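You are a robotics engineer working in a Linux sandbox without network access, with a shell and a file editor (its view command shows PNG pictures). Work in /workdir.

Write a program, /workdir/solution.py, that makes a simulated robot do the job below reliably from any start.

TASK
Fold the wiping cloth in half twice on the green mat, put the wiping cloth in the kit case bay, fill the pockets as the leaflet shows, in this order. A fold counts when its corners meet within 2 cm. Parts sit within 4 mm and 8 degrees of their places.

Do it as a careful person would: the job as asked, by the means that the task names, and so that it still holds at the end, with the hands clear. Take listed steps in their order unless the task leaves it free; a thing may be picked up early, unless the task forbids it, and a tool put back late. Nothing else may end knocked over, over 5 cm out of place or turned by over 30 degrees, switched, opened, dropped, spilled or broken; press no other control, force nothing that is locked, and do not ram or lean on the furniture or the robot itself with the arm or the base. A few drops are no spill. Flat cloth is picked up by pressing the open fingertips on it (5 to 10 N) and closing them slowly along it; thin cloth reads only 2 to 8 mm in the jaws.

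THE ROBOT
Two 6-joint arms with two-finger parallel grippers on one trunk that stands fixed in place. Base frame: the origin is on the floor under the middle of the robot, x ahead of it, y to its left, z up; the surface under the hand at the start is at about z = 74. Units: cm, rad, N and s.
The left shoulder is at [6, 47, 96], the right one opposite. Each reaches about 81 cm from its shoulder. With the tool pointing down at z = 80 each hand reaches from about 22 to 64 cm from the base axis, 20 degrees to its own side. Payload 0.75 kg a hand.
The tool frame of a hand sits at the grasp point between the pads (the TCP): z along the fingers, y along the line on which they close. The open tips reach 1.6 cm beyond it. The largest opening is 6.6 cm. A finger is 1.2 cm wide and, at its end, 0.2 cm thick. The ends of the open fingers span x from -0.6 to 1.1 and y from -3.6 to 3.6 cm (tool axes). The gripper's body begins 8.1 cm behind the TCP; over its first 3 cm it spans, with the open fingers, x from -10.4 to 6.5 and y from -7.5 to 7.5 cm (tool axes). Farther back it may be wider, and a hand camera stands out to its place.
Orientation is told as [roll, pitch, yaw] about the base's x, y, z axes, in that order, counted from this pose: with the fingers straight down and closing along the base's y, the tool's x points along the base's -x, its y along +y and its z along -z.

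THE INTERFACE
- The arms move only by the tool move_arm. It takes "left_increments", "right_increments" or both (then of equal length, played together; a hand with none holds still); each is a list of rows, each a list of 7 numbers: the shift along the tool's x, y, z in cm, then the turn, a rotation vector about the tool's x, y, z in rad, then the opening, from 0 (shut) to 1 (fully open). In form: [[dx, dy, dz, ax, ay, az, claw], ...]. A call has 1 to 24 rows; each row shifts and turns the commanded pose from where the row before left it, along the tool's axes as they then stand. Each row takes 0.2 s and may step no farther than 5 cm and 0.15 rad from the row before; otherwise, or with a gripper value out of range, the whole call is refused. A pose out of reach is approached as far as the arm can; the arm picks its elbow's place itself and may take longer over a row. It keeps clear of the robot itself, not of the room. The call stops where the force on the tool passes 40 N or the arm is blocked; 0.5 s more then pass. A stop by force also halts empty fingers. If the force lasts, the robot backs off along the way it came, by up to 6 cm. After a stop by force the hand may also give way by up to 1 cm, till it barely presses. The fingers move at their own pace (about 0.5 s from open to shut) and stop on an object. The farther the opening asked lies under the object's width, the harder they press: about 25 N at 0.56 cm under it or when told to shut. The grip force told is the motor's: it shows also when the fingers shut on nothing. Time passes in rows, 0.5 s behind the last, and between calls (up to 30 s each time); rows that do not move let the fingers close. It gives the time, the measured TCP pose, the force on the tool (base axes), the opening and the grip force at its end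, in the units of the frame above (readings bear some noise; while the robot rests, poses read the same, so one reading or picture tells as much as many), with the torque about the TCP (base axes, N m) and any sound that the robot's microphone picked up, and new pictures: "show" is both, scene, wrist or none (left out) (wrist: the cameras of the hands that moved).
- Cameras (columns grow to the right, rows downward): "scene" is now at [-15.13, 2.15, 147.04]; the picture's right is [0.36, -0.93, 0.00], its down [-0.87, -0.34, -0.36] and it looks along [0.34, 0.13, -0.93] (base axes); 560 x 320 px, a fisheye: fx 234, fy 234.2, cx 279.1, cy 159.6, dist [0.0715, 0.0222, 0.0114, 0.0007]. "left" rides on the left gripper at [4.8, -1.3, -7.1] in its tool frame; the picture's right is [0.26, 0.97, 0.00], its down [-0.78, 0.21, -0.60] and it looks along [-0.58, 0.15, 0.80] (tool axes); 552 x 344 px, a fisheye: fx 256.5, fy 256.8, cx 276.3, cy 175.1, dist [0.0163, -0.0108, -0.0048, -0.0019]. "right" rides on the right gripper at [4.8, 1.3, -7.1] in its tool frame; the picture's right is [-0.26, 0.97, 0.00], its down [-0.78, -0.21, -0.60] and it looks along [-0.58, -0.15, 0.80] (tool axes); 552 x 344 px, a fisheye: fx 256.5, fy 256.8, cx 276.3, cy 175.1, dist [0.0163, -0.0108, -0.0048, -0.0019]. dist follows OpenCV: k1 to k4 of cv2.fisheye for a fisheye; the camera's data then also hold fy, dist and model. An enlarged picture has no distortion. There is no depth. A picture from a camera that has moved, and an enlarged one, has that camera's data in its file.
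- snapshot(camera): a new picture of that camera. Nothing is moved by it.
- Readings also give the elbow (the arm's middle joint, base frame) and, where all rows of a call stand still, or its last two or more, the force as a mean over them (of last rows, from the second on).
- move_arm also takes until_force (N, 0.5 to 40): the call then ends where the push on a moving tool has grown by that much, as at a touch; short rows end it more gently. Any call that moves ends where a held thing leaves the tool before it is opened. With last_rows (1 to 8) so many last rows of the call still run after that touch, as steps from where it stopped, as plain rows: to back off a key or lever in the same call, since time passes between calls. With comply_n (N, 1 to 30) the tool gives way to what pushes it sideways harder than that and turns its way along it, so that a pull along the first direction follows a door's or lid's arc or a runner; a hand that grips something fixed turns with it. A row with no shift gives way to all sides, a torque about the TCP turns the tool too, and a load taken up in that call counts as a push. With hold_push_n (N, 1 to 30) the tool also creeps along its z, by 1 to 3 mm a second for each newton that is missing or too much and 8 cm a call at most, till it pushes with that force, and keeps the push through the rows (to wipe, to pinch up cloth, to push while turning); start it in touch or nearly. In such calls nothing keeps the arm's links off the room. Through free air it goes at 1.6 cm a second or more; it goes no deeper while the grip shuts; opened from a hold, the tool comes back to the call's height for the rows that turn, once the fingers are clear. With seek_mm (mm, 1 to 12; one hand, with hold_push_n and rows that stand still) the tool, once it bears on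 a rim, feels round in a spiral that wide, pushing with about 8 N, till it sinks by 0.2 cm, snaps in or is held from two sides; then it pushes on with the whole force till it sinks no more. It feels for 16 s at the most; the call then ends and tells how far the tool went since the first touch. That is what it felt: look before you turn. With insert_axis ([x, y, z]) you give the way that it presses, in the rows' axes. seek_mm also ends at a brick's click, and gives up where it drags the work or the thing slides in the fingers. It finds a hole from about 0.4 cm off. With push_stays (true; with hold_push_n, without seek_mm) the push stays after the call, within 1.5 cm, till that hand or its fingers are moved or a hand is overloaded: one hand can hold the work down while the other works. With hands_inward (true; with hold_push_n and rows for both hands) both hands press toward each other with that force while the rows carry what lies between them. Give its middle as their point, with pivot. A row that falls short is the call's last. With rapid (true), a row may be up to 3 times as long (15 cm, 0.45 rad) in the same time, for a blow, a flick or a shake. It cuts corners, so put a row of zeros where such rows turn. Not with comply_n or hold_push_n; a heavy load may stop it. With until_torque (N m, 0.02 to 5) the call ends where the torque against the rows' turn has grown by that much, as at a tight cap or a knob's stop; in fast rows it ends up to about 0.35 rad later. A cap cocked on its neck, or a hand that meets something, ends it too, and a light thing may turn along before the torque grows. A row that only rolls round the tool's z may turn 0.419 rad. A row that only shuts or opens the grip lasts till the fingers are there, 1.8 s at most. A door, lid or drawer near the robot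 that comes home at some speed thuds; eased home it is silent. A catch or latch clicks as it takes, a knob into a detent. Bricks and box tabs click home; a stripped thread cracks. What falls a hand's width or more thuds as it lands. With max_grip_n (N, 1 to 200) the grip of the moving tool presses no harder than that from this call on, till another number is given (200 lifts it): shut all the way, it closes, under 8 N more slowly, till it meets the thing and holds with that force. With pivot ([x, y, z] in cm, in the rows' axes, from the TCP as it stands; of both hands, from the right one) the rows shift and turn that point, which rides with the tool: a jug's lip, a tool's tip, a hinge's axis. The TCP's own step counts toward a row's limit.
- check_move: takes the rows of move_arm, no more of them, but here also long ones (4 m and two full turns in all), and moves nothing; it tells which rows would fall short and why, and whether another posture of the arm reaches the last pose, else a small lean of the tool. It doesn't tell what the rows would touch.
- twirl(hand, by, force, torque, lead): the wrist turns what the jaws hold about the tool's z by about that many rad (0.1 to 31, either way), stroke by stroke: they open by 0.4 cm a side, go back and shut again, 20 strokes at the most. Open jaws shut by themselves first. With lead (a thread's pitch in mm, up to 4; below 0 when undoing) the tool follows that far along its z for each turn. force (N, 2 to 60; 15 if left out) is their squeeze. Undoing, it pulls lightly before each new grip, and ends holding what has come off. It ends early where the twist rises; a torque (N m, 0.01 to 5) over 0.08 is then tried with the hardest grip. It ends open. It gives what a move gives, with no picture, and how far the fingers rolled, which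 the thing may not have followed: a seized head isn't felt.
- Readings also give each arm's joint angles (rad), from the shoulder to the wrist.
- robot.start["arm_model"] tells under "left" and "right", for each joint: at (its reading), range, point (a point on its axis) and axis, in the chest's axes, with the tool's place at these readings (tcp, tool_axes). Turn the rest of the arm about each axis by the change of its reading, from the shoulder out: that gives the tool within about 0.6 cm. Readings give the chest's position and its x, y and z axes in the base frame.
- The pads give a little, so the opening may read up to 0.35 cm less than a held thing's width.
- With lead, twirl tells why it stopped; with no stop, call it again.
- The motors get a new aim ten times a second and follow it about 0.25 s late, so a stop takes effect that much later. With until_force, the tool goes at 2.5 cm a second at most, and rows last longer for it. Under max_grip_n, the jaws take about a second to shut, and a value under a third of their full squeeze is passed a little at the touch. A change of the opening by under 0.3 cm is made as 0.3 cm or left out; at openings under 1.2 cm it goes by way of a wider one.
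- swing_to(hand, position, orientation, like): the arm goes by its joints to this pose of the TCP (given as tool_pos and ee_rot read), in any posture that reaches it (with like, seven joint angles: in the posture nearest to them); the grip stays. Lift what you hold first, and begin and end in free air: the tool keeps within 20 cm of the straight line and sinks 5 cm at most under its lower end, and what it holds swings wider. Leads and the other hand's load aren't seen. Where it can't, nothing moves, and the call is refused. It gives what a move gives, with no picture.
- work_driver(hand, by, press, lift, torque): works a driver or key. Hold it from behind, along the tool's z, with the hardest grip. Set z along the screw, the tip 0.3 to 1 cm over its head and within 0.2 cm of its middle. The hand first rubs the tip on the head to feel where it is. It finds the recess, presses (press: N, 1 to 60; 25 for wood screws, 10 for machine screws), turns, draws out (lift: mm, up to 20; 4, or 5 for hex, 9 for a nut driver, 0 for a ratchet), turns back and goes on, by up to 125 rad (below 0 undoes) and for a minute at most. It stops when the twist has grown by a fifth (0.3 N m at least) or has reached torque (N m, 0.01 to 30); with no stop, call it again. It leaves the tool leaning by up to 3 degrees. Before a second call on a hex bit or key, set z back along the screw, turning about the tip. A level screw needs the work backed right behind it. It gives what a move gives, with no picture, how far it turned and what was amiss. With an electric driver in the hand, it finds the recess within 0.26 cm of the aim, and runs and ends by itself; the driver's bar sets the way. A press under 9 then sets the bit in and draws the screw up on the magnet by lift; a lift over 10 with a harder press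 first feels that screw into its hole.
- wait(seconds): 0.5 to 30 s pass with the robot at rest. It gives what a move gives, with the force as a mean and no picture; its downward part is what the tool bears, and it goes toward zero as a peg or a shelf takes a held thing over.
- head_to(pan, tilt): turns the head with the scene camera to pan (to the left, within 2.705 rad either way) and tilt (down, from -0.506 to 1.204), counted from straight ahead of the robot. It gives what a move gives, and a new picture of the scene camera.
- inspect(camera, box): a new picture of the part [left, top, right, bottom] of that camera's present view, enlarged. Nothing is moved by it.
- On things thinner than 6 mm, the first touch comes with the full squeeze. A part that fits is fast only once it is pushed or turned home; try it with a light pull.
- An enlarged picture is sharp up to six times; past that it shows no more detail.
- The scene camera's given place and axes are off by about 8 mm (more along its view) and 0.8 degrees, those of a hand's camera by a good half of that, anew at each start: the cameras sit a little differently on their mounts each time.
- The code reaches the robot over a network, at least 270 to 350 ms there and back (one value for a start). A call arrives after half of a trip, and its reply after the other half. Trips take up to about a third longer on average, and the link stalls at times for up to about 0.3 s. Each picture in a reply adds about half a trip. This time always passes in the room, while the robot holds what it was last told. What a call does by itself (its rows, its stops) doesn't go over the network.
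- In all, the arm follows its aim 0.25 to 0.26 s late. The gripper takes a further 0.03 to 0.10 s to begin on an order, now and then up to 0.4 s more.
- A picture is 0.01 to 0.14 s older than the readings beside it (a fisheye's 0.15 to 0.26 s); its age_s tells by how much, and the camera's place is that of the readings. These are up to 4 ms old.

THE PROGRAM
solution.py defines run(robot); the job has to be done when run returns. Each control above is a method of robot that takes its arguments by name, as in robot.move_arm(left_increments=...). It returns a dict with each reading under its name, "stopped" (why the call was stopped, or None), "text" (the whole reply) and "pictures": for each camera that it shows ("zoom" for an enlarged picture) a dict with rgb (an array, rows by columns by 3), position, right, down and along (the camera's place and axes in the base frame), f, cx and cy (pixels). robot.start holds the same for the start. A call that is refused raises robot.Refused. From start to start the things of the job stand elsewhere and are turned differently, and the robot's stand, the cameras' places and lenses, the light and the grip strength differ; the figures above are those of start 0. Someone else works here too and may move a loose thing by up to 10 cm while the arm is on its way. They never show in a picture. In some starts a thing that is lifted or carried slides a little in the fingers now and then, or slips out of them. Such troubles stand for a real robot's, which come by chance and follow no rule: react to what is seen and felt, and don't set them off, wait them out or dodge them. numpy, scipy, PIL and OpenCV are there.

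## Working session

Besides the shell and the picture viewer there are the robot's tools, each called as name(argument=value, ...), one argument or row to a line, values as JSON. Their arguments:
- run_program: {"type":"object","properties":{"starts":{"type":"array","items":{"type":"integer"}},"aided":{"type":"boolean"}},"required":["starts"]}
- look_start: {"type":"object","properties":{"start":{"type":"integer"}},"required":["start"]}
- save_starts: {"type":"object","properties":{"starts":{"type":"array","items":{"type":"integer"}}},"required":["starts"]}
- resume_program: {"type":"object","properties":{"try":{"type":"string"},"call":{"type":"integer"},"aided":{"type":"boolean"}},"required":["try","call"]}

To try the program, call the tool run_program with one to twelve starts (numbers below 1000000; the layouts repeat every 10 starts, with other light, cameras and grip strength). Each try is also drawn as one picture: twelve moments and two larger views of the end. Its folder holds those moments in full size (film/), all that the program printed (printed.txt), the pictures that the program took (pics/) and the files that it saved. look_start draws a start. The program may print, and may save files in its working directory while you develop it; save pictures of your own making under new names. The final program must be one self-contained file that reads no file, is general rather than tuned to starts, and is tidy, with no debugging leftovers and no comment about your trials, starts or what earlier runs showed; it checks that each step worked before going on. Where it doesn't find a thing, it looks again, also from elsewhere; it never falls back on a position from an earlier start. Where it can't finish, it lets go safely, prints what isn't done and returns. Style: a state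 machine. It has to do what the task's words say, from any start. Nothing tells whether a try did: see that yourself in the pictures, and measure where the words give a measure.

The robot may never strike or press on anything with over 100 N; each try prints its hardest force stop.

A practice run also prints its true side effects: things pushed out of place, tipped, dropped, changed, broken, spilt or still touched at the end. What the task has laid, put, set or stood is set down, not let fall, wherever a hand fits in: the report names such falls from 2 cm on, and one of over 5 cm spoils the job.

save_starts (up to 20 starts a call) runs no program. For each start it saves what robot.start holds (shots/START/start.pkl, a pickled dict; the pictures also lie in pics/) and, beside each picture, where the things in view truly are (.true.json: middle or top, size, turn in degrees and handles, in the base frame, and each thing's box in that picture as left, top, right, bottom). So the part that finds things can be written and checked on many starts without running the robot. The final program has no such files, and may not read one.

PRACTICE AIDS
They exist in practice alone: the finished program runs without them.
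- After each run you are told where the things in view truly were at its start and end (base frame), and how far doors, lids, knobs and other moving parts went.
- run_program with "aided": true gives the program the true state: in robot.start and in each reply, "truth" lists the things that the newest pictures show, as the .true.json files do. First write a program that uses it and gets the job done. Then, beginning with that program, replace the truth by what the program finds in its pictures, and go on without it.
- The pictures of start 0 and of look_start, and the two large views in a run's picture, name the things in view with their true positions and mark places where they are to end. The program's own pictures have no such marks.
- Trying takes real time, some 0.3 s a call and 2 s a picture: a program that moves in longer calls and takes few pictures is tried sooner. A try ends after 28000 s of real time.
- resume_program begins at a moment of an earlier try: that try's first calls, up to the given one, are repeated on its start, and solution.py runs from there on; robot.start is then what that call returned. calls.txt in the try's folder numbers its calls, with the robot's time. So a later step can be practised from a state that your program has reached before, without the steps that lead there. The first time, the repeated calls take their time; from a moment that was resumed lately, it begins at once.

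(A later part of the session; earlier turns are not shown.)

```bash
cd /workdir; cat src/30_mat.py dev/spy.py dev/common.py dev/prim.py dev/prim2.py
```

```text
# ---------------------------------------------------------------- colours and edges

def shares(view):
    """Red, green and blue as shares of each pixel's brightness."""
    return np.moveaxis(view.rgb / (view.rgb.sum(-1, keepdims=True) + 30), -1, 0)


def greenness(view):
    red, green, _ = shares(view)
    return 3 * (green - red)


def yellow_mask(view):
    red, green, blue = shares(view)
    return (green - blue > 0.17) & (red - green > -0.02) & (red - green < 0.16)


def blue_mask(view):
    red, green, blue = shares(view)
    return (blue - green > 0.08) & (blue - red > 0.15)


def largest(mask):
    labels, count = ndimage.label(mask)
    return labels == 1 + np.argmax(np.bincount(labels.ravel())[1:]) if count else mask


def pixels_of(mask):
    return np.argwhere(mask)[:, ::-1].astype(float)


def polygon_edges(corners, count):
    """Points along the sides of a level, anticlockwise polygon, with the sides' directions."""
    corners = np.asarray(corners, float)
    sides = np.roll(corners, -1, 0) - corners
    steps = (np.arange(count) + 0.5) / count
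    points = corners[:, None] + sides[:, None] * steps[None, :, None]
    return points.reshape(-1, 3), np.repeat(unit(sides), count, 0)


def rectangle(centre, yaw, length, width):
    signs = np.array([[-1, -1, 0], [1, -1, 0], [1, 1, 0], [-1, 1, 0]]) / 2
    return centre + (signs * [length, width, 0]) @ rz(yaw).T


def level_grid(centre, yaw, length, width, step):
    """A level grid of points round the centre."""
    along, across = np.meshgrid(np.arange(-length / 2, length / 2, step), np.arange(-width / 2, width / 2, step),
                                indexing="ij")
    return centre + along[..., None] * toward(yaw) + across[..., None] * toward(yaw + np.pi / 2)


def trace_edges(view, image, hidden, points, tangents, reach, least):
    """Looks across a model outline for the steepest inward rise of the image.

    Returns the edge pixels, their inward normals and which of them were found."""
    pixels = view.project(points)
    normals = unit(view.project(points + 0.05 * tangents) - pixels)[:, ::-1] * [1, -1]
    inward = view.project(points + 0.05 * np.cross(UP, tangents)) - pixels
    normals *= np.sign((inward * normals).sum(1))[:, None]
    offsets = np.arange(-reach - 2, reach + 2.1, 0.5)
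    grid = pixels[:, None] + normals[:, None] * offsets[None, :, None]
    slope = 2 * ndimage.gaussian_filter1d(sample(image, grid), 2, axis=1, order=1)
    slope[ndimage.maximum_filter1d(sample(hidden.astype(np.float32), grid, 1.0), 11, axis=1) > 0] = 0
    best = np.clip(slope.argmax(1), 1, len(offsets) - 2)
    before, peak, after = (slope[np.arange(len(points)), best + k] for k in (-1, 0, 1))
    ahead = unit(points - view.pose.p) @ view.pose.R[:, 2] > 0.3
    found = ahead & (peak > least) & (before > 0) & (after > 0) & (peak >= np.maximum(before, after))
    offset = offsets[best] + 0.25 * (before - after) / np.minimum(before - 2 * peak + after, -1e-9)
    return pixels + normals * offset[:, None], normals, found


# ---------------------------------------------------------------- the mat, and calibration on it

def mat_outline(mat):
    return polygon_edges(rectangle(at(mat, TABLE), mat[2], MAT_SIDE, MAT_SIDE), 50)


def mat_layers(view):
    """The image in which the mat's edge rises, and the mask of what may cover that edge."""
    return greenness(view), (view.rgb.max(-1) < 55) | yellow_mask(view) | blue_mask(view)


def find_mat(view):
    """The mat's middle and turn, roughly, or None."""
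    green = ((greenness(view) > 0.3) & ~blue_mask(view)).astype(np.float32)
    covered = np.maximum(green, yellow_mask(view))
    best, mat = 0.8, None
    for yaw in np.radians(np.arange(-44, 45, 2)):
        points = level_grid(np.array([46.0, 0.0, TABLE]), yaw, 90, 100, 0.5)
        score = cv2.blur(sample(covered, view.project(points)), (int(2 * MAT_SIDE),) * 2)
        if score.max() > best:
            best, mat = score.max(), np.r_[points.reshape(-1, 3)[score.argmax(), :2], yaw]
    return mat


def fit_to_mat(views, place, spread, reaches):
    """Fits unknowns so that the mat's outline falls on its edges in all the views.

    place(unknowns) gives the mat and the views' poses. Returns the unknowns and the share of edges that agree."""
    layers = [mat_layers(view) for view in views]
    unknowns = np.zeros(len(spread))
    for reach in reaches:
        mat, poses = place(unknowns)
        traces = [trace_edges(view.placed(pose), *layer, *mat_outline(mat), reach, 0.05)
                  for view, pose, layer in zip(views, poses, layers)]

        def misses(scaled):
            mat, poses = place(scaled * spread)
            points = mat_outline(mat)[0]
            return np.concatenate([((view.placed(pose).project(points[found]) - edges[found]) * normals[found]).sum(1)
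                                   for view, pose, (edges, normals, found) in zip(views, poses, traces)])

        scale = max(0.7, reach / 6)
        soften = lambda miss: np.sign(miss) * scale * np.sqrt(np.log1p((miss / scale) ** 2))
        unknowns = spread * least_squares(lambda scaled: np.r_[soften(misses(scaled)), 2 * scaled],
                                          unknowns / spread, max_nfev=12).x
    miss = misses(unknowns / spread)
    return unknowns, (abs(miss) < 1.5).sum() / (len(views) * len(mat_outline(mat)[0]))


def calibrate_arms(rig, mat, views):
    """Finds the arms' errors and the mat's true place from (arm, view) pairs of the mat."""
    def place(unknowns):
        for k, arm in enumerate(rig.arms):
            arm.error, arm.rise = unknowns[4 + 12 * k:16 + 12 * k], unknowns[3]
        return mat + unknowns[:3], [arm.camera_at(arm.tool_in(view)) for arm, view in views]

    spread = np.r_[2.0, 2.0, 0.03, 0.25, Arm.SPREAD, Arm.SPREAD]
    unknowns, agreement = fit_to_mat([view for _, view in views], place, spread, (30, 16, 8, 4, 3))
    return place(unknowns)[0], agreement


def calibrate_scene(rig, mat, view):
    """Finds the scene camera's error from one view of the mat."""
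    def place(unknowns):
        rig.scene_error = unknowns
        return mat, [rig.corrected(view).pose]

    unknowns, agreement = fit_to_mat([view], place, np.array([1.5] * 3 + [0.03] * 3), (24, 10, 4, 3))
    place(unknowns)
    return agreement


import os, pickle, time, traceback
np.set_printoptions(precision=2, suppress=True, linewidth=220)
_out = []
def note(*a):
    if not _out: _out.append(open('log.txt', 'w', buffering=1))
    print(*a, file=_out[0])
TRUTH = {}
NO = int(os.getcwd().split('start')[-1].split('_')[0]) if 'start' in os.getcwd() else 0
class Spy:
    def __init__(s, robot):
        s._r = robot; s.start = robot.start; s.Refused = robot.Refused; s.log = []; s._upd(robot.start); s.t0 = time.time()
        pickle.dump(robot.start, open('start.pkl', 'wb'))
    def _upd(s, r):
        for t in r.get('truth') or []: TRUTH[t['name']] = t
    def __getattr__(s, name):
        def f(**kw):
            t = time.time(); r = getattr(s._r, name)(**kw); s._upd(r)
            s.log.append(dict(n=len(s.log) + 1, name=name, kw=kw, wall=time.time() - t, r={k: v for k, v in r.items() if k != 'pictures'},
                              pics={c: {a: b for a, b in p.items() if a != 'rgb'} for c, p in (r.get('pictures') or {}).items()}))
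            if r.get('stopped') or 'out of reach' in r['text']:
                note('   !!', len(s.log), name, r.get('stopped'), [l for l in r['text'].split('\n') if 'out of reach' in l])
            return r
        return f
    def save(s): pickle.dump(s.log, open('log.pkl', 'wb'))
def state(rig, tag, arms=None):
    for a in arms or rig.arms:
        P = a.pose
        note(len(rig.robot.log), tag, a.name[0], P.p, 'tilt', np.degrees(P.R[:2, 2]).round(1), 'F', a.force, 'Tx %.2f' % (P.R.T @ a.torque)[0], 'gap', a.gap, a.squeeze)
def run(robot):
    spy = Spy(robot)
    try: main(spy)
    except Exception: note(traceback.format_exc()); print(traceback.format_exc()[-600:])
    finally: spy.save(); note('wall', time.time() - spy.t0)
def survey(rig):
    rig.move({a:[a.upright([30,45*a.side,106],0)] for a in rig.arms})
    rig.aim_head(0,0.8)
    sc=rig.zoom(rectangle(np.array([46,4,74.]),0,56,62)); mat=find_mat(sc); V=[]
    for dx,dy,z,yaw,lean in ((-14,16,100,0,None),(-16,16,89,0,None),(-6,16,92,.7,.55),(0,17,92,2.6,None),(0,26,97,2.0,None),(-14,17,89,1.5,None)):
        rig.move({a:[a.upright(at(mat,z)+[dx,dy*a.side,0],-yaw*a.side,lean)] for a in rig.arms},still=3)
        V+=[(a,rig.snapshot(a)) for a in rig.arms]
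    mat,ag=calibrate_arms(rig,mat,V); ag2=calibrate_scene(rig,mat,sc)
    note('mat',mat*[1,1,57.3],ag,ag2,'rise',rig.left.rise,'dq',*[np.degrees(a.error[6:]) for a in rig.arms])
    pickle.dump((mat,rig.scene_error,[(a.error,a.rise) for a in rig.arms]),open('cal.pkl','wb'))
    return mat
def cloth(rig,tag,c=None,w=40):
    c=np.array(TRUTH['wiping cloth']['centre']) if c is None else c
    rig.zoom(rectangle(at(c,75),0,w,w))
    t=TRUTH['wiping cloth']; C=np.array(t['own_corners']); D=norm(C[:,None]-C[None])
    note('##',len(rig.robot.log),tag,t['own_corners'],t['lies_open'],t['top_z'],np.sort(D[np.triu_indices(4,1)]).round(1)); return C
def flat(a,p,yaw,bias=0.):
    "tool pose with a level closing line; leans about that line only, as far as the reach needs"
    p=np.asarray(p,float); side=np.sign(toward(yaw)@(p-a.shoulder))
    for lean in np.arange(0,.8,.02):
        R=rz(yaw)@ry(-lean*side)@TOOL_DOWN
        if norm(p-R[:,2]*a.HAND-a.shoulder)<58.8: break
    return Pose(p,turn(np.cross(UP,toward(a.bearing(p)))*bias)@R)
def press(rig,goals,op,force):
    rig.move({a:[Pose(at(g.p,g.p[2]+2.2),g.R)] for a,g in goals.items()},opening=op,still=2)
    rig.move({a:[Pose(at(g.p,g.p[2]+1.2),g.R)] for a,g in goals.items()},step=.5,still=1)
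    rig.move({a:[Pose(at(g.p,g.p[2]+0.4),g.R)] for a,g in goals.items()},step=.4,still=1)
    rig.grip(goals,[op]*10,hold_push_n=force)
    state(rig,'press',goals); note('   off',[(a.pose.p-g.p).round(2) for a,g in goals.items()])
def pinch(rig,goals,op=6.6,force=7,step=.45):
    press(rig,goals,op,force)
    n=int((op-1.3)/step)
    if not rig.grip(goals,list(np.linspace(op,1.3,n+1)[1:])+[0,0,0],hold_push_n=force): rig.grip(goals,[0]*4,hold_push_n=force)
    state(rig,'shut',goals)
def rise(rig,arms,dz,**k): rig.move({a:[Pose(a.pose.p+UP*dz,a.pose.R)] for a in arms},**k)
LIM=np.array([[-3.05,3.05],[-1.8,1.22],[.04,3.1],[-3.05,3.05],[-1.83,2.19],[-3.05,3.05]])
def margin(a,g):
    q=a.inverse(g); return min((q-LIM[:,0]).min(),(LIM[:,1]-q).min(),(q[4]-.2),(60.3-norm(g.p-g.R[:,2]*a.HAND-a.shoulder))/10)
def reachy(a,p,R,axis=None):
    "adds the least lean that brings p in reach, mostly about the tool's closing line"
    p=np.asarray(p,float); b=toward(a.bearing(p)); y=unit(R[:,1]*[1,1,0]); d=unit(b-.7*y*(b@y))
    for lean in np.arange(0,1.1,.02):
        Q=turn(np.cross(d,UP)*lean)@R
        if norm(p-Q[:,2]*a.HAND-a.shoulder)<58.8: break
    return Pose(p,Q)
def tipped(tip,R): return Pose(tip-R[:,2]*TIP,R)
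def tip_pose(a,tip,R): return tipped(tip,reachy(a,tip-R[:,2]*TIP,R).R)
def tip_of(a): return a.pose.p+a.pose.R[:,2]*TIP
def tilt(n,t): return turn(np.cross(n,UP)*t)
def edge_pinch(rig,a,e,n,yaw,op,force,thick,margin=.8,pinned=1):
    mid=at(e+n*(op/2-margin),TABLE+thick/2); R=flat(a,mid+UP*TIP+n*op/2*0,yaw).R
    R2=flat(a,mid+UP*TIP+n*op/2,yaw).R
    if R2[2,2]>R[2,2]: R=R2
    G={a:tipped(mid,tilt(n,thick/op+.01)@R)}; g=G[a]
    rig.move({a:[Pose(at(g.p,83),g.R)]},opening=op)
    press(rig,G,op,force)
    k=int((op-1.3)/.45); gaps=list(np.linspace(op,1.3,k+1))+[0,0,0]
    rows={a:[(n*(g0-g1)/2*pinned,np.zeros(3),g1) for g0,g1 in zip(gaps,gaps[1:])]}
    if not rig.play(rows,hold_push_n=force): rig.grip([a],[0]*4,hold_push_n=force)
    state(rig,'shut',G); D=(tip_of(a)-e)@n; note('   depth %.2f'%D); return D
def scan(rig,c,n,lo,hi,z=74.3,w=30):
    im=rig.zoom(rectangle(at(c,75),0,w,w)); s=np.arange(lo,hi,.05); y=sample(yellow_mask(im).astype(float),im.project(at(c,z)+s[:,None]*n))>.5
    return s[y][[0,-1]]
def fold1(rig,mat,alpha,op=4.3,force=6):
    L,R=rig.arms
    C=cloth(rig,'start'); C[:,2]=75.8
    near={a:C[np.argmax(a.side*C[:,1]-C[:,0])] for a in rig.arms}; far={a:C[np.argmax(a.side*C[:,1]+C[:,0])] for a in rig.arms}
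    M={a:(near[a]+far[a])/2 for a in rig.arms}; u=unit(M[L]-M[R]); d=np.cross(u,UP); yaw={a:heading(d)-1.571*a.side for a in rig.arms}
    P={a:flat(a,M[a]-u*a.side*2.0-d*.15,yaw[a],.008) for a in M}
    rig.move({a:[Pose(at(g.p,84),g.R)] for a,g in P.items()},opening=op)
    pinch(rig,P,op,force,.6)
    m=np.mean([g.p for g in P.values()],0); off={a:(P[a].p-m)*[1,1,0]*.99 for a in P}; yaw_to=-alpha-heading(d)
    def pose(p,h,t=1): return {a:reachy(a,at(p+rz(yaw_to*t)@off[a],75.8+h),rz(yaw_to*t+yaw[a])@TOOL_DOWN) for a in P}
    def path(*ps): return {a:[p[a] for p in ps] for a in P}
    H=16.2-op/2; d=toward(-alpha); end=at([max(40.5,mat[0]-4.3),min(mat[1]+2,6)],0)+d*8
    rig.move(path(pose(m,5,0)),step=1.5,still=1); state(rig,'LIFT',P)
    if min(a.gap for a in P)<.1: return False
    cloth(rig,'lifted1')
    s=end-d*(H+5)
    rig.move(path(pose(m,H+4,0)),step=2)
    rig.move(path(*[pose(m+(s-m)*t,H+4,t) for t in np.linspace(0,1,5)]),step=2,still=3); state(rig,'hang',P)
    cloth(rig,'hang1',end-d*(H/2),50)
    rig.move(path(pose(end-d*(H+3.5),H+.8),pose(end-d*(H-2),H-2.5),pose(end-d*(H/2),H/2),pose(end-d*2,2.5),pose(end,1.0)),step=1.2,still=1); state(rig,'laid',P)
    rig.grip(P,[1.5,1.5])
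    rig.move(path(pose(end+d*2.5,1.2),pose(end+d*3,9)),step=1.5)
    rig.move({a:[a.upright([36,33*a.side,98],-.8)] for a in rig.arms})
    return True
def park(rig,arms=None):
    rig.move({a:[a.upright([34,33*a.side,98],-.8*a.side)] for a in arms or rig.arms})
def m1(rig,mat,op=4.3,force=6):
    L,R=rig.arms
    C=cloth(rig,'start'); C[:,2]=75.8
    M={L:(C[0]+C[3])/2,R:(C[1]+C[2])/2}; u=unit(M[L]-M[R]); d=np.cross(u,UP); yaw={a:heading(d)-1.571*a.side for a in rig.arms}
    P={a:flat(a,M[a]-u*a.side*2.0-d*.15,yaw[a],.008) for a in M}
    rig.move({a:[Pose(at(g.p,84),g.R)] for a,g in P.items()},opening=op)
    pinch(rig,P,op,force,.6)
    m=np.mean([g.p for g in P.values()],0); off={a:(P[a].p-m)*[1,1,0]*.99 for a in P}; yaw_to=-1.571-heading(d)
    def pose(p,h,t=1): return {a:reachy(a,at(p+rz(yaw_to*t)@off[a],75.8+h),rz(yaw_to*t+yaw[a])@TOOL_DOWN) for a in P}
    def path(*ps): return {a:[p[a] for p in ps] for a in P}
    H=16.2-op/2; d=toward(1.571); end=np.array([max(41.7,mat[0]-5.8),8.5,0])
    rig.move(path(pose(m,5,0)),step=1.5,still=1); state(rig,'LIFT',P)
    if min(a.gap for a in P)<.1: return False
    s=end-d*(H+3.2)
    rig.move(path(pose(m,H+4,0)),step=2)
    rig.move(path(*[pose(m+(s-m)*t,H+4,t) for t in np.linspace(0,1,7)]),step=2,still=3); state(rig,'hang',P)
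    rig.move(path(pose(end-d*(H+3),H+.8),pose(end-d*(H-2),H-2.5),pose(end-d*(H/2),H/2),pose(end-d*2,2.5),pose(end,1.0)),step=1.2,still=1); state(rig,'laid',P)
    rig.grip(P,[1.5,1.5])
    rig.move(path(pose(end+d*2.5,1.2),pose(end+d*3,9)),step=1.5)
    rig.move({L:[L.upright([45,33,98],-2.2),L.upright([34,33,98],-.8)],R:[R.upright([30,-15,98],.4),R.upright([34,-33,98],.8)]})
    return True
def drag(rig,a,p,by,force=4,z=74.3,yaw=None):
    yaw=a.bearing(p) if yaw is None else yaw
    lean=max(a.lean_for(at(p,z+TIP)),a.lean_for(at(p+by,z+TIP))); R=a.upright(at(p,z+TIP),yaw,lean+.05*(lean>0)).R
    g=tipped(at(p,z),R)
    rig.move({a:[Pose(g.p+UP*7,R)]},opening=0)
    rig.move({a:[Pose(g.p+UP*2,R)]},step=2,still=1)
    rig.move({a:[Pose(g.p+UP*.6,R)]},step=.5,still=1)
    rig.grip([a],[0]*6,hold_push_n=force); p0=tip_of(a); state(rig,'touch',[a])
    k=int(norm(by)/.4)+1
    rig.play({a:[(by/k,np.zeros(3),0)]*k+[(by*0,np.zeros(3),0)]*2},hold_push_n=force); state(rig,'dragged',[a])
    note('   DRAG want',by[:2],'did',(tip_of(a)-p0)[:2])
    rig.move({a:[Pose(a.pose.p+UP*8,R)]},step=2)
def edge_pinch2(rig,E,n,op,force,thick,margin=.8):
    "E: arm -> (edge point, R)"
    G={a:tipped(at(e+n*(op/2-margin),TABLE+thick/2+.5*abs(R[2,0])),tilt(n,thick/op+.01)@R) for a,(e,R) in E.items()}
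    rig.move({a:[reachy(a,at(g.p,86)-[3,0,0],g.R),Pose(at(g.p,80.5),g.R)] for a,g in G.items()},opening=op)
    press(rig,G,op,force)
    k=int((op-1.3)/.45); gaps=list(np.linspace(op,1.3,k+1))+[0,0,0]
    rows={a:[(n*(g0-g1)/2,np.zeros(3),g1) for g0,g1 in zip(gaps,gaps[1:])] for a in G}
    if not rig.play(rows,hold_push_n=force): rig.grip(G,[0]*4,hold_push_n=force)
    state(rig,'shut',G); D={a:(tip_of(a)-E[a][0])@n for a in G}; note('   depth',np.array(list(D.values()))); return D
def sideways(a,p,n,least):
    "closing line along n, leaning outward about it as far as the reach needs"
    out=np.cross(n,UP); out=out*np.sign(out[1])*a.side; yaw=heading(-out)
    for lean in np.arange(least,.9,.02):
        R=tilt(-out,lean)@rz(yaw)@TOOL_DOWN
        if norm(at(p,74.3)-R[:,2]*(a.HAND+TIP)-a.shoulder)<59: break
    return R
def reachy(a,p,R,axis=None):
    p=np.asarray(p,float); b=toward(a.bearing(p)); y=unit(R[:,1]*[1,1,0]); d=unit(b-.5*y*(b@y))
    for lean in np.arange(0,1.3,.02):
        Q=turn(np.cross(d,UP)*lean)@R
        if easy(a,Pose(p,Q)): break
    return Pose(p,Q)
def easy(a,g): return norm(g.p-g.R[:,2]*a.HAND-a.shoulder)<59 and a.inverse(g)[1]<1.16
def sideways(a,p,n,least):
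    "closing line along n, leaning outward about it as far as the reach needs"
    out=np.cross(n,UP); out=out*np.sign(out[1])*a.side; yaw=heading(-out)
    for lean in np.arange(least,.9,.02):
        R=tilt(-out,lean)@rz(yaw)@TOOL_DOWN
        if easy(a,tipped(at(p,74.3),R)) and easy(a,tipped(at(p,79),R)): break
    return R
def edge_pinch2(rig,E,op,force,thick,margin=.9):
    "E: arm -> (edge point, inward direction, R)"
    G={a:tipped(at(e+n*(op/2-margin),TABLE+thick/2+.5*abs(R[2,0])),tilt(n,thick/op+.01)@R) for a,(e,n,R) in E.items()}
    rig.move({a:[reachy(a,at(g.p,86)-[3,0,0],g.R),Pose(at(g.p,80.5),g.R)] for a,g in G.items()},opening=op)
    press(rig,G,op,force)
    k=int((op-1.3)/.45); gaps=list(np.linspace(op,1.3,k+1))+[0,0,0]
    rows={a:[(E[a][1]*(g0-g1)/2,np.zeros(3),g1) for g0,g1 in zip(gaps,gaps[1:])] for a in G}
    if not rig.play(rows,hold_push_n=force): rig.grip(G,[0]*4,hold_push_n=force)
    state(rig,'shut',G); note('   depth',np.array([(tip_of(a)-E[a][0])@E[a][1] for a in G]))
```

```bash
cd /workdir; cat dev/prim3.py dev/prim5.py dev/res.py dev/build.sh dev/s.sh dev/mont.py dev/dry.py; cat /tmp/k.py; ls runs | tail -12; cat runs/021_start611/calls.txt | tail -30
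```

```text
def slide(rig,P,c,to,dyaw,z,force=4):
    "P: arm -> point on the cloth; turns it by dyaw about c and shifts c to `to`"
    c,to=at(c,z),at(to,z); k=int(max(abs(dyaw)*12,norm(to-c))/1.2)+2
    way={a:[c+(to-c)*t+rz(dyaw*t)@(at(P[a],z)-c) for t in np.linspace(0,1,k+1)] for a in P}; G={}
    for a in P:
        lean=[l for l in np.arange(0,1,.05) if all(easy(a,tipped(p,a.upright(p,0,l).R)) for p in way[a])][0]
        G[a]=[tipped(p,a.upright(p,-1.2*a.side,lean).R) for p in way[a]]
    up=lambda h:{a:[Pose(G[a][0].p+UP*h,G[a][0].R)] for a in P}
    rig.move(up(8),opening=0); rig.move(up(2),step=2,still=1); rig.move(up(.6),step=.5,still=1)
    rig.grip(P,[0]*6,hold_push_n=force)
    Q={a:[a.reading_of(g) for g in G[a]] for a in P}
    rig.play({a:[(h.p-g.p,turn_of(h.R@g.R.T),0) for g,h in zip(Q[a],Q[a][1:])]+[(np.zeros(3),np.zeros(3),0)] for a in P},hold_push_n=force)
    state(rig,'slid',P); rise(rig,P,9,step=2)
def fold(rig,far,near,n,thick,tag,lead,rel,op=4.8,inset=1.8,high=7,hrel=1.3,extra=0,stretch=.2,away=.5,fold_at=62.6):
    "far: arm -> corner; near(): arm -> corner"
    L,R=rig.arms; d=np.cross(n,UP); E={a:far[a]-d*a.side*inset for a in far}
    Rs={a:sideways(a,E[a]+n*1.5,n,.55 if thick>.2 else 0) for a in E}
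    edge_pinch2(rig,{a:(E[a],n,Rs[a]) for a in E},op,7,thick)
    T={a:at(tip_of(a),74+thick) for a in E}; off={a:((T[a]-far[a])@n,(T[a]-far[a])@d+a.side*stretch) for a in E}
    def path(*ps): return {a:[p[a] for p in ps] for a in E}
    rig.move({a:[tipped(T[a]+UP*3,Rs[a])] for a in E},step=1.5,still=1); state(rig,'LIFT')
    if min(a.gap for a in E)<.08: return None
    pull=fold_at-(far[L][0]+far[R][0])/2
    T={a:T[a]-n*pull+d*a.side*stretch for a in E}
    rig.move({a:[tip_pose(a,T[a]+UP*2.5,Rs[a])] for a in E},step=1.2,still=1)
    F=near('pulled'+tag)
    def pose(t,h,lean,back=0):
        out={}
        for a in E:
            G=at(F[a]-n*(off[a][0]-extra)+d*off[a][1],74+thick); Re=sideways(a,G,n,.55 if thick>.2 else 0); Q=tilt(n,-lean)@turn(turn_of(Re@Rs[a].T)*min(t,1))@Rs[a]
            out[a]=tip_pose(a,T[a]+(G-T[a])*t+UP*h+tilt(n,-away)@UP*back,Q)
        return out
    rig.move(path(pose(.15,high*.8,0),pose(.45,high,lead*.5),pose(.7,high*.9,lead*.7)),step=1.5,still=1)
    F0=F; F=near('up'+tag); note('   slid',[(F[a]-F0[a])[:2].round(1) for a in E])
    rig.move(path(pose(.88,high*.7,lead),pose(.98,hrel+2,lead)),step=1.5,still=1)
    rig.move(path(pose(1,hrel+.8,lead)),step=.7,still=1); rig.move(path(pose(1,hrel,lead)),step=.5,still=1); state(rig,'laid')
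    F1=near('laid'+tag); note('   slid',[(F1[a]-F[a])[:2].round(1) for a in E])
    rig.play({a:[(tilt(n,-lead)@-n*g/2,np.zeros(3),o) for g,o in zip(np.diff([0]+rel),rel)] for a in E})
    rig.move(path(pose(1,hrel,lead,3.5),pose(1,hrel+6,lead*.7,4.5)),step=1)
    rig.move({a:[a.upright([34,max(22,a.pose.p[1]*a.side+8)*a.side,97],-1.3*a.side),a.upright([34,33*a.side,98],-.8*a.side)] for a in E})
    return True

def flat(a,p,yaw,bias=0.):
    p=np.asarray(p,float); side=np.sign(toward(yaw)@(p-a.shoulder))
    for lean in np.arange(0,.8,.02):
        R=rz(yaw)@ry(-lean*side)@TOOL_DOWN
        if easy(a,Pose(p,R)) and easy(a,Pose(p+UP*4,R)): break
    return Pose(p,R)
def transfer(rig,c,out,yaws,op=5.5):
    R=rig.right; bay=TRUTH['kit case bay']; B=np.array(bay['top']); k=B-TRUTH['kit case']['centre']; ax=unit(np.cross(UP,k*[1,1,0]))
    lo,hi=scan(rig,c,out,-12,12,z=75); e=c+out*hi; full=hi-lo; yaw=wrap(heading(out)+1.571-.8,np.pi)+.8
    Q=flat(R,at(e+out*1.5,76),yaw).R
    edge_pinch2(rig,{R:(e,-out,Q)},op,8,.7); m=tip_of(R); D=(e-m)@out; H=full-D
    to=min([ax,-ax],key=lambda x:abs(wrap(yaw+wrap(heading(x)-heading(out))-.4))); dy=wrap(heading(to)-heading(out))
    def pose(p,h,t=1,lean=0): return tip_pose(R,at(p,74.8+h),rz(dy*t)@tilt(out,-lean)@(Q if t==0 else rz(yaw)@TOOL_DOWN))
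    end=B+to*(full/2+1-D); s=end-to*(H+2)
    rig.move({R:[pose(m,3,0,.15),pose(m-out*2,H*.7,0,.1),pose(m-out*4,H+8,0)]},step=1.5,still=2); state(rig,'LIFT',[R]); cloth(rig,'hang3',c,40)
    rig.move({R:[pose(m-out*4+(s-m+out*4)*t,H+8,t) for t in np.linspace(0,1,5)]},step=2.5,still=3)
    rig.move({R:[pose(s,H+1),pose(end-to*(H-2),H-2.5,1,.1),pose(end-to*H/2,H/2,1,.3),pose(end-to*2,2.7,1,.4),pose(end,1.3,1,.4)]},step=1.2,still=1); state(rig,'laid',[R]); cloth(rig,'laid3',B,36)
    rig.play({R:[(to*g/2,np.zeros(3),o) for g,o in ((1.4,1.4),(1,2.4),(0,2.4))]})
    rig.move({R:[pose(end+to*2,3,1,.4),pose(end+to*3,10,1,.4)]},step=1.2)
    rig.move({R:[R.upright([25,-55,102],0)]}); C=cloth(rig,'bay',B,36); note('MISS3',((C-C[1:3].mean(0))@rz(dy))[:,:2].round(1).tolist(),norm(C[:,None]-C[None]).max().round(1))
def spread(C): D=norm(C[:,None]-C[None]); return 'pairs %s diag %s'%(np.array([D[0,3],D[1,2],D[0,1],D[2,3]]).round(1),np.array([D[0,2],D[1,3]]).round(1))
def axes(C):
    a,b=unit((C[3]-C[1])*[1,1,0]),unit((C[2]-C[0])*[1,1,0]); return unit(a+b),unit(a-b)
def fold_mid(rig,P,op,force,d,dyaw,end,thick,tag,lead=.4,over=3,shrink=.99):
    "P: arm -> (point, yaw); d: travel of the lay; end: where the fold's middle is to lie"
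    G={a:flat(a,at(p,TABLE+thick+TIP),yaw,.008) for a,(p,yaw) in P.items()}
    rig.move({a:[Pose(at(g.p,84),g.R)] for a,g in G.items()},opening=op)
    pinch(rig,G,op,force,.5)
    T={a:at(g.p+g.R[:,2]*TIP,TABLE+thick) for a,g in G.items()}; m=np.mean(list(T.values()),0); deep=op/2-.3; H=16.2-deep
    def pose(p,h,t=1,lean=0): return {a:tip_pose(a,at(p+rz(dyaw*t)@(T[a]-m)*shrink,TABLE+thick+h),tilt(d,-lean)@rz(dyaw*t+P[a][1])@TOOL_DOWN) for a in P}
    def path(*ps): return {a:[p[a] for p in ps] for a in P}
    rig.move(path(pose(m,6,0)),step=1.5,still=1); state(rig,'LIFT',P)
    if min(a.gap for a in P)<.1: return None
    end=end-d*deep; s=end-d*(H+over)
    rig.move(path(pose(m,H+4,0)),step=2)
    rig.move(path(*[pose(m+(s-m)*t,H+4,t) for t in np.linspace(0,1,5)]),step=2,still=3)
    C=cloth(rig,'hang'+tag,s,50); note('HANG'+tag,spread(C))
    rig.move(path(pose(s,H+.8),pose(end-d*(H-2),H-2.5,1,lead*.2),pose(end-d*(H/2),H/2,1,lead*.7),pose(end-d*2,2.5,1,lead),pose(end,1.0,1,lead)),step=1.2,still=1); state(rig,'laid',P)
    return pose,path,end
def letgo(rig,arms,d,rel=(1.5,2.4)):
    rig.play({a:[(d*g/2,np.zeros(3),o) for g,o in zip(np.diff((0,)+rel),rel)]+[(d*0,np.zeros(3),rel[-1])] for a in arms})
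    rig.move({a:[Pose(a.pose.p+d*2+UP*1.5,a.pose.R),Pose(a.pose.p+d*3+UP*9,a.pose.R)] for a in arms},step=1.2)
def to_bay(rig,d,deep,mode,lead=.4):
    R=rig.right; bay=TRUTH['kit case bay']; B=np.array(bay['top']); k=(B-TRUTH['kit case']['centre'])*[1,1,0]; ax=unit(np.cross(UP,k))
    to=min([ax,-ax,unit(k),-unit(k)] if mode==0 else [ax,-ax],key=lambda x:abs(wrap(heading(x)+1.7))); half=12.2 if abs(to@ax)>.5 else 9.7
    m=tip_of(R); H=16.2-deep; yaw=heading(d)+1.571; dy=wrap(heading(to)-heading(d))
    def pose(p,h,t=1,lean=0): return tip_pose(R,at(p,74.8+h),rz(dy*t)@tilt(d,-lean)@rz(yaw)@TOOL_DOWN)
    end=B+to*(8.3+(half-8.3)*.3-deep)
    if mode==0:
        rim=B-to*half
        rig.move({R:[pose(m+d*1,4,0,lead),pose((m+rim-to*4)/2,7.5,.5,.6),pose(rim-to*2,8,1,.6),pose(rim+to*3,8,1,.6)]},step=1.2); cloth(rig,'half3',rim,40)
        rig.move({R:[pose(rim+to*8,6.5,1,.6),pose(end,4.5,1,lead)]},step=1.2,still=1); cloth(rig,'in3',B,36)
        rig.move({R:[pose(end+to*.5,1.2,1,lead)]},step=1,still=1)
    else:
        s=end-to*(H+2)
        rig.move({R:[pose(m-d*2,4,0,lead*.7),pose(m-d*H*.7,H*.9,0,.1),pose(m-d*H*.7,H+7,0)]},step=1.5,still=1)
        rig.move({R:[pose(m-d*H*.7+(s-m+d*H*.7)*t,H+7,t) for t in np.linspace(0,1,5)]},step=2.5,still=3); cloth(rig,'half3',B,44)
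        rig.move({R:[pose(s,H+1),pose(end-to*(H-2),H-2.5,1,.1),pose(end-to*H/2,H/2,1,.3),pose(end-to*2,2.7,1,lead),pose(end,1.2,1,lead)]},step=1.2,still=1); cloth(rig,'in3',B,36)
    letgo(rig,[R],to*(1 if half>10 else .4))
    rig.move({R:[R.upright([25,-55,102],0)]}); C=cloth(rig,'bay',B,36); note('MISS3',spread(C),TRUTH['wiping cloth']['lies_open'],TRUTH['wiping cloth']['top_z'])
def resume(robot,run):
    d='/workdir/runs/'+run+'/'; robot.start=pickle.load(open(d+'start.pkl','rb')); rig=Rig(robot)
    mat,rig.scene_error,E=pickle.load(open(d+'cal.pkl','rb'))
    rig.aim_head(0,.8)
    for a,(e,r) in zip(rig.arms,E): a.error,a.rise,a.aim,a.opening=e,r,a.read.R,a.gap
    return rig,mat
#!/bin/bash
cd /workdir; cat src/[1-8]*.py dev/spy.py "$@" > solution.py; python3 -m py_compile solution.py && echo built
#!/bin/bash
for d in /workdir/runs/$1_*; do echo -n "== ${d##*start} "; grep -E "$2" $d/log.txt | sed -E 's/^[0-9]+ LIFT (.) .*gap ([0-9.]+).*/\1\2/; s/array//g; s/np.float64//g; s/move_arm None ."?.?//; s/ hand out of reach, approached as far as the arm can: row [0-9]+//; s/ +/ /g; s/\(\[ ?/[/g; s/ ?\]\)/]/g' | cut -c1-${3:-90} | tr '\n' '|'; echo; done
import sys, cv2, numpy as np, os
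def mont(files,out,cols=3,size=560):
    ims=[]
    for f in files:
        im=cv2.imread(f); s=size/max(im.shape[:2]); im=cv2.resize(im,None,fx=s,fy=s,interpolation=cv2.INTER_AREA if s<1 else cv2.INTER_CUBIC)
        cv2.putText(im,'/'.join(f.split('/')[-3:]).replace('/pics',''),(4,16),0,0.5,(0,0,255),1,cv2.LINE_AA)
        ims.append(im)
    h=max(i.shape[0] for i in ims); w=max(i.shape[1] for i in ims)
    rows=(len(ims)+cols-1)//cols
    can=np.zeros((rows*h,cols*w,3),np.uint8)
    for k,i in enumerate(ims): can[k//cols*h:k//cols*h+i.shape[0],k%cols*w:k%cols*w+i.shape[1]]=i
    cv2.imwrite(out,can)
if __name__=='__main__':
    mont(sys.argv[4:],sys.argv[1],int(sys.argv[2]),int(sys.argv[3]))
"kinematic dry run of solution.py with a fake robot and a fake cloth"
import pickle,sys,os,numpy as np
os.makedirs('/tmp/dry',exist_ok=True); os.chdir('/tmp/dry')
G={}; exec(open('/workdir/solution.py').read(),G); globals().update(G)
def dry(no,hook):
    st=pickle.load(open('/workdir/shots/%d/start.pkl'%(no%10),'rb'))
    class F: start=st; log=[]
    rig=Rig(F()); bad=[]
    def play(rows,**o):
        for a,rs in rows.items():
            p,R=a.read
            for s,w,g in rs:
                p,R=p+s,turn(w)@R; m=margin(a,Pose(p,R))
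                if m<.02: bad.append((a.name,len(F.log),p.round(0).tolist(),a.inverse(Pose(p,R)).round(1).tolist()))
            a.read=Pose(p,R); a.aim=R; a.opening=g; a.gap=max(g,.2)
        F.log.append(1); return True
    rig.play=play; return rig,bad
exec(open('/workdir/dev/dry.py').read())
import json,glob
for no in range(10):
    T={t['name']:t for t in (lambda j:j if isinstance(j,list) else j['things'])(json.load(open(glob.glob('/workdir/shots/%d/pics/*scene*.true.json'%no)[0])))}
    if 'kit case bay' not in T: continue
    rig,bad=dry(no,None); G['TRUTH'].update(T); G['Rig']=lambda r:rig; G['note']=lambda *a:None
    mat=np.array(T['green mat']['top']); G['survey']=lambda r:mat; y=[7,2,2,3,3,2,3,4.5,2,2][no]
    def cl(rig,tag,*a):
        sq=lambda x:np.array([[x-16,y+16,74.1],[x-16,y-16,74.1],[x+16,y-16,74.1],[x+16,y+16,74.1]])
        if tag=='start': return np.array(T['wiping cloth']['own_corners'])
        if tag=='placed': return sq(mat[0]-4.5)
        if tag=='fold1': return sq(34)[[3,2,2,3]]
        X=max(mat[0]-5.5,40); return np.array([[X+16,y-8,74.1],[X-16,y-8,74.1],[X-16,y-8,74.1],[X+16,y-8,74.1]])
    G['cloth']=cl
    G['scan']=lambda rig,c,n,lo,hi,**k:(0,16)
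    for G['NO'] in (no,140+no):
        G['main'](None); seen=set()
        for b in bad:
            if b[:2] not in seen: print(no,G['NO'],b); seen.add(b[:2])
        bad.clear()
020_start526
020_start532
021_start605
021_start611
021_start620
021_start637
021_start644
021_start653
021_start666
021_start672
021_start708
021_start749
45 84.5 s move_arm
46 87.4 s move_arm
47 90.4 s move_arm
48 90.7 s inspect
49 93.4 s move_arm
50 95.2 s move_arm
51 97.1 s move_arm
52 99.1 s move_arm
53 104.0 s move_arm
54 105.8 s move_arm
55 108.8 s move_arm
56 109.2 s inspect
57 109.7 s inspect
58 114.9 s move_arm
59 116.5 s move_arm
60 118.2 s move_arm
61 120.0 s move_arm
62 122.8 s move_arm
63 139.0 s move_arm
64 141.1 s move_arm
65 141.4 s inspect
66 143.8 s move_arm
67 146.2 s move_arm
68 146.6 s inspect
69 152.4 s move_arm
70 153.8 s move_arm
71 155.2 s move_arm
72 158.1 s move_arm
73 163.3 s move_arm
74 163.7 s inspect
```

```bash
cd /workdir; ls runs/021_start611/pics | head -50; cat runs/021_start611/log.txt; cat runs/021_start637/log.txt | tail -22; python3 dev/mont.py view/m.png 3 500 runs/021_start611/pics/*zoom.png; ls view
```

```text
000_left.json
000_left.png
000_right.json
000_right.png
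000_scene.json
000_scene.png
002_scene.json
002_scene.png
003_zoom.json
003_zoom.png
005_left.json
005_left.png
006_right.json
006_right.png
009_left.json
009_left.png
010_right.json
010_right.png
012_left.json
012_left.png
013_right.json
013_right.png
016_left.json
016_left.png
017_right.json
017_right.png
019_left.json
019_left.png
020_right.json
020_right.png
023_left.json
023_left.png
024_right.json
024_right.png
026_zoom.json
026_zoom.png
037_zoom.json
037_zoom.png
048_zoom.json
048_zoom.png
052_zoom.json
052_zoom.png
060_zoom.json
060_zoom.png
071_zoom.json
071_zoom.png
072_zoom.json
072_zoom.png
083_zoom.json
083_zoom.png
mat [48.31  0.18  0.3 ] 0.5695833333333333 0.94 rise 0.12905852968151796 dq [ 0.11  0.2  -0.26  0.66  1.68 -0.02] [-0.31 -0.53  0.74  1.37 -1.39 -0.42]
VAR 2.0 12 0
## 23 start [[30.6, 15.3, 74.1], [33.2, -16.9, 74.1], [65.5, -14.9, 74.1], [62.9, 17.3, 74.1]] 1.0 74.3 [32.3 32.3 32.4 32.4 45.3 46.2]
28 slid l [44.54 13.5  75.81] tilt [ 0.5 -0.5] F [ 6.  -5.   7.5] Tx -0.02 gap 0.0 23.1
28 slid r [44.47 -9.91 76.04] tilt [0.5 0.2] F [7.2 5.2 7.7] Tx -0.03 gap 0.0 26.2
## 31 placed [[27.9, 18.1, 74.1], [28.1, -14.2, 74.1], [60.1, -14.4, 74.1], [59.8, 17.9, 74.1]] 1.0 74.3 [31.9 32.  32.3 32.3 45.1 45.8]
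36 press l [43.96 15.84 75.83] tilt [ 0.1 -0.1] F [-1.1  1.2  7.6] Tx -0.06 gap 4.31 0.4
36 press r [ 44.07 -12.1   76.07] tilt [0.4 0.3] F [-3.1 -1.9  6.9] Tx -0.01 gap 4.31 0.0
   off [array([-0.01, -0.11,  0.08]), array([0.09, 0.15, 0.32])]
37 shut l [44.01 15.78 75.83] tilt [ 0.2 -0.2] F [-1.1  0.2  8.6] Tx 0.01 gap 0.23 33.5
37 shut r [ 44.16 -12.14  76.06] tilt [0.5 0.4] F [ 0.  -1.4  8.7] Tx 0.05 gap 0.37 3.9
38 LIFT l [42.88 16.06 80.48] tilt [-2.2  1.5] F [-1.4 -3.1 -2.8] Tx -0.11 gap 0.23 33.2
38 LIFT r [ 42.99 -12.54  80.17] tilt [-2.3 -1.8] F [ 0.   4.7 -2.9] Tx 0.14 gap 0.22 32.9
## 39 lift1 [[30.7, 18.6, 74.1], [29.8, -13.8, 74.1], [55.2, -14.7, 74.1], [55.2, 17.6, 74.1]] 0.82 80.1 [24.5 25.4 32.3 32.4 40.4 41.3]
## 42 hang1 [[54.1, 18.3, 79.7], [52.1, -13.8, 80.2], [53.3, -14.1, 79.9], [54.8, 17.8, 80.3]] 0.11 95.9 [ 1.   1.3 31.7 31.9 32.2 32.4]
HANG1 pairs [ 1.   1.3 32.2 31.9] diag [32.4 31.7]
44 laid l [35.79 15.76 76.85] tilt [22.9 -0.2] F [ 2.3 -1.5  1.3] Tx 0.06 gap 0.23 32.6
44 laid r [ 35.83 -11.97  76.4 ] tilt [22.5  0. ] F [2.4 2.3 0.8] Tx -0.07 gap 0.22 33.0
## 48 fold1 [[50.6, 18.4, 74.1], [51.1, -13.8, 74.1], [51.2, -14.6, 74.2], [50.7, 17.6, 74.3]] 0.53 75.6 [ 0.8  0.8 31.4 32.2 32.2 33. ]
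MISS1 [ 0.1 -0.8] [ 0.1 -0.8]
53 slid l [53.86  0.67 76.08] tilt [ 16.6 -15.9] F [-8.   8.7  4.1] Tx -0.09 gap 0.0 22.9
53 slid r [32.42  3.45 76.23] tilt [0.6 0.2] F [-3.5 -9.7  6.9] Tx 0.07 gap 0.0 25.1
## 56 turned [[59.1, -6.4, 74.1], [27.4, -6.9, 74.1], [26.2, -6.6, 74.1], [58.2, -6.7, 74.3]] 0.51 75.8 [ 1.   1.2 30.8 31.7 32.  32.9]
MISS1 [-0.9 -0.3] [-1.2  0.3]
edges -1.2500000000000098 14.749999999999932
lean [np.float64(13.0), np.float64(13.0)]
62 press r [42.95 -5.67 76.2 ] tilt [ 0.7 13.6] F [-4.8 -5.6 13.8] Tx 0.48 gap 6.6 0.9
62 press l [42.91  6.16 75.85] tilt [  0.4 -13.1] F [-4.8  6.  13.2] Tx -0.40 gap 6.6 0.1
   off [array([0.23, 0.58, 0.29]), array([ 0.27, -0.49, -0.07])]
63 shut r [43.21 -5.24 76.14] tilt [ 1.1 14.1] F [ 3.7  3.  13.9] Tx 0.10 gap 0.57 5.8
63 shut l [43.13  5.61 75.84] tilt [  1.3 -13.6] F [-2.3  1.3 13. ] Tx 0.01 gap 0.44 6.0
64 LIFT r [41.35 -6.38 80.  ] tilt [-2.5 10.9] F [ 2.4  9.6 -3. ] Tx -0.07 gap 0.33 32.9
64 LIFT l [41.23  6.8  79.87] tilt [ -2.8 -11. ] F [ 2.7 -9.6 -1.8] Tx 0.07 gap 0.39 4.8
## 65 lift2 [[54.4, -5.8, 74.1], [29.2, -5.9, 74.1], [28.3, -5.5, 74.3], [52.6, -6.2, 74.2]] 0.4 80.5 [ 1.   1.8 23.4 24.3 25.2 26.1]
## 68 hang2 [[49.5, -3.1, 78.7], [48.1, -3.6, 79.1], [47.2, -4.5, 79.5], [50.2, -3.8, 80.8]] 0.1 96.0 [1.3 1.5 2.3 2.7 2.8 3.3]
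HANG2 pairs [2.3 1.3 1.5 3.3] diag [2.8 2.7]
70 laid r [33.75 -4.59 76.42] tilt [ 6.1 12.7] F [4.9 7.3 2.5] Tx 0.04 gap 0.32 32.9
70 laid l [34.03  8.41 76.91] tilt [  6.2 -12.5] F [ 3.4 -4.6  4.2] Tx -0.01 gap 0.49 8.1
## 74 fold2 [[45.2, -5.1, 74.1], [43.5, -4.3, 74.3], [42.8, -5.7, 74.2], [43.3, -5.1, 74.6]] 0.27 77.2 [0.9 0.9 1.6 1.9 2.  2.5]
MISS2 [[1.5, -0.1], [-0.2, 0.7], [-0.9, -0.7], [-0.4, -0.1]] pairs [2.  1.6 1.9 0.9] diag [2.5 0.9]
wall 504.5670635700226
MISS1 [ 0.1 -0.6] [ 0.3 -0.5]
45 slid l [50.87  3.48 76.04] tilt [ 8.2 -7.7] F [-6.8  7.7  5.9] Tx -0.13 gap 0.0 23.3
45 slid r [29.29  5.95 75.84] tilt [0.4 0.2] F [-2.6 -7.2  7.2] Tx -0.03 gap 0.0 23.1
## 48 turned [[55.6, -3.6, 74.1], [24.9, -6.1, 74.1], [23.6, -6.1, 74.2], [54.9, -3.8, 74.2]] 0.52 75.6 [ 0.7  1.3 30.1 30.8 31.4 32.1]
MISS1 [-0.7 -0.2] [-1.3  0. ]
edges -0.6500000000000119 15.449999999999932
lean [np.float64(13.0), np.float64(13.0)]
54 press r [40.1  -2.81 75.97] tilt [ 0.1 14.1] F [-2.5 -5.5 20.6] Tx 0.79 gap 6.61 0.2
54 press l [39.05  8.   75.92] tilt [  1.5 -14.1] F [-4.9  6.3 20.9] Tx -0.86 gap 6.58 0.9
   off [array([0.43, 1.09, 0.06]), array([ 0.38, -1.06,  0.  ])]
55 shut r [40.38 -1.87 75.93] tilt [ 1.2 15.1] F [-1.1 -1.4 21.9] Tx 0.04 gap 0.73 12.0
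55 shut l [39.4   7.28 75.88] tilt [  2.4 -14.8] F [-1.1  2.  23.3] Tx 0.03 gap 0.28 33.1
56 LIFT r [37.81 -4.41 78.89] tilt [-3.9 10.2] F [ 1.1 12.  -1.5] Tx -0.11 gap 0.25 33.2
56 LIFT l [37.16  9.37 79.8 ] tilt [ -1.6 -10.8] F [  3.7 -14.5  -3.5] Tx 0.10 gap 0.28 32.9
## 57 lift2 [[51.0, -3.4, 74.1], [25.2, -4.1, 74.1], [24.5, -4.1, 74.2], [49.5, -4.0, 74.1]] 0.42 80.1 [ 0.7  1.6 24.3 25.  25.8 26.5]
## 60 hang2 [[49.0, -1.4, 78.3], [48.5, -0.7, 78.9], [46.9, -0.4, 78.9], [49.5, -2.1, 80.6]] 0.09 95.3 [1.  1.6 2.4 2.4 2.5 3.5]
HANG2 pairs [2.5 1.6 1.  3.5] diag [2.4 2.4]
62 laid r [33.07 -2.32 76.21] tilt [ 5.6 11.7] F [ 3.2  6.5 -0.7] Tx 0.09 gap 0.25 32.8
62 laid l [33.42 11.21 76.44] tilt [  5.6 -12.1] F [ 4.2 -4.7  2.8] Tx -0.03 gap 0.28 32.6
## 66 fold2 [[46.8, -2.2, 74.1], [45.5, -0.8, 74.1], [43.9, -2.4, 74.2], [44.4, -2.8, 74.2]] 0.27 77.0 [0.6 1.9 2.3 2.3 2.5 2.9]
MISS2 [[1.6, -0.2], [0.4, 1.2], [-1.2, -0.4], [-0.8, -0.8]] pairs [2.5 2.3 1.9 0.6] diag [2.9 2.3]
wall 493.3698773384094
a.png
m.png
over0.png
over1.png
over2.png
over3.png
```

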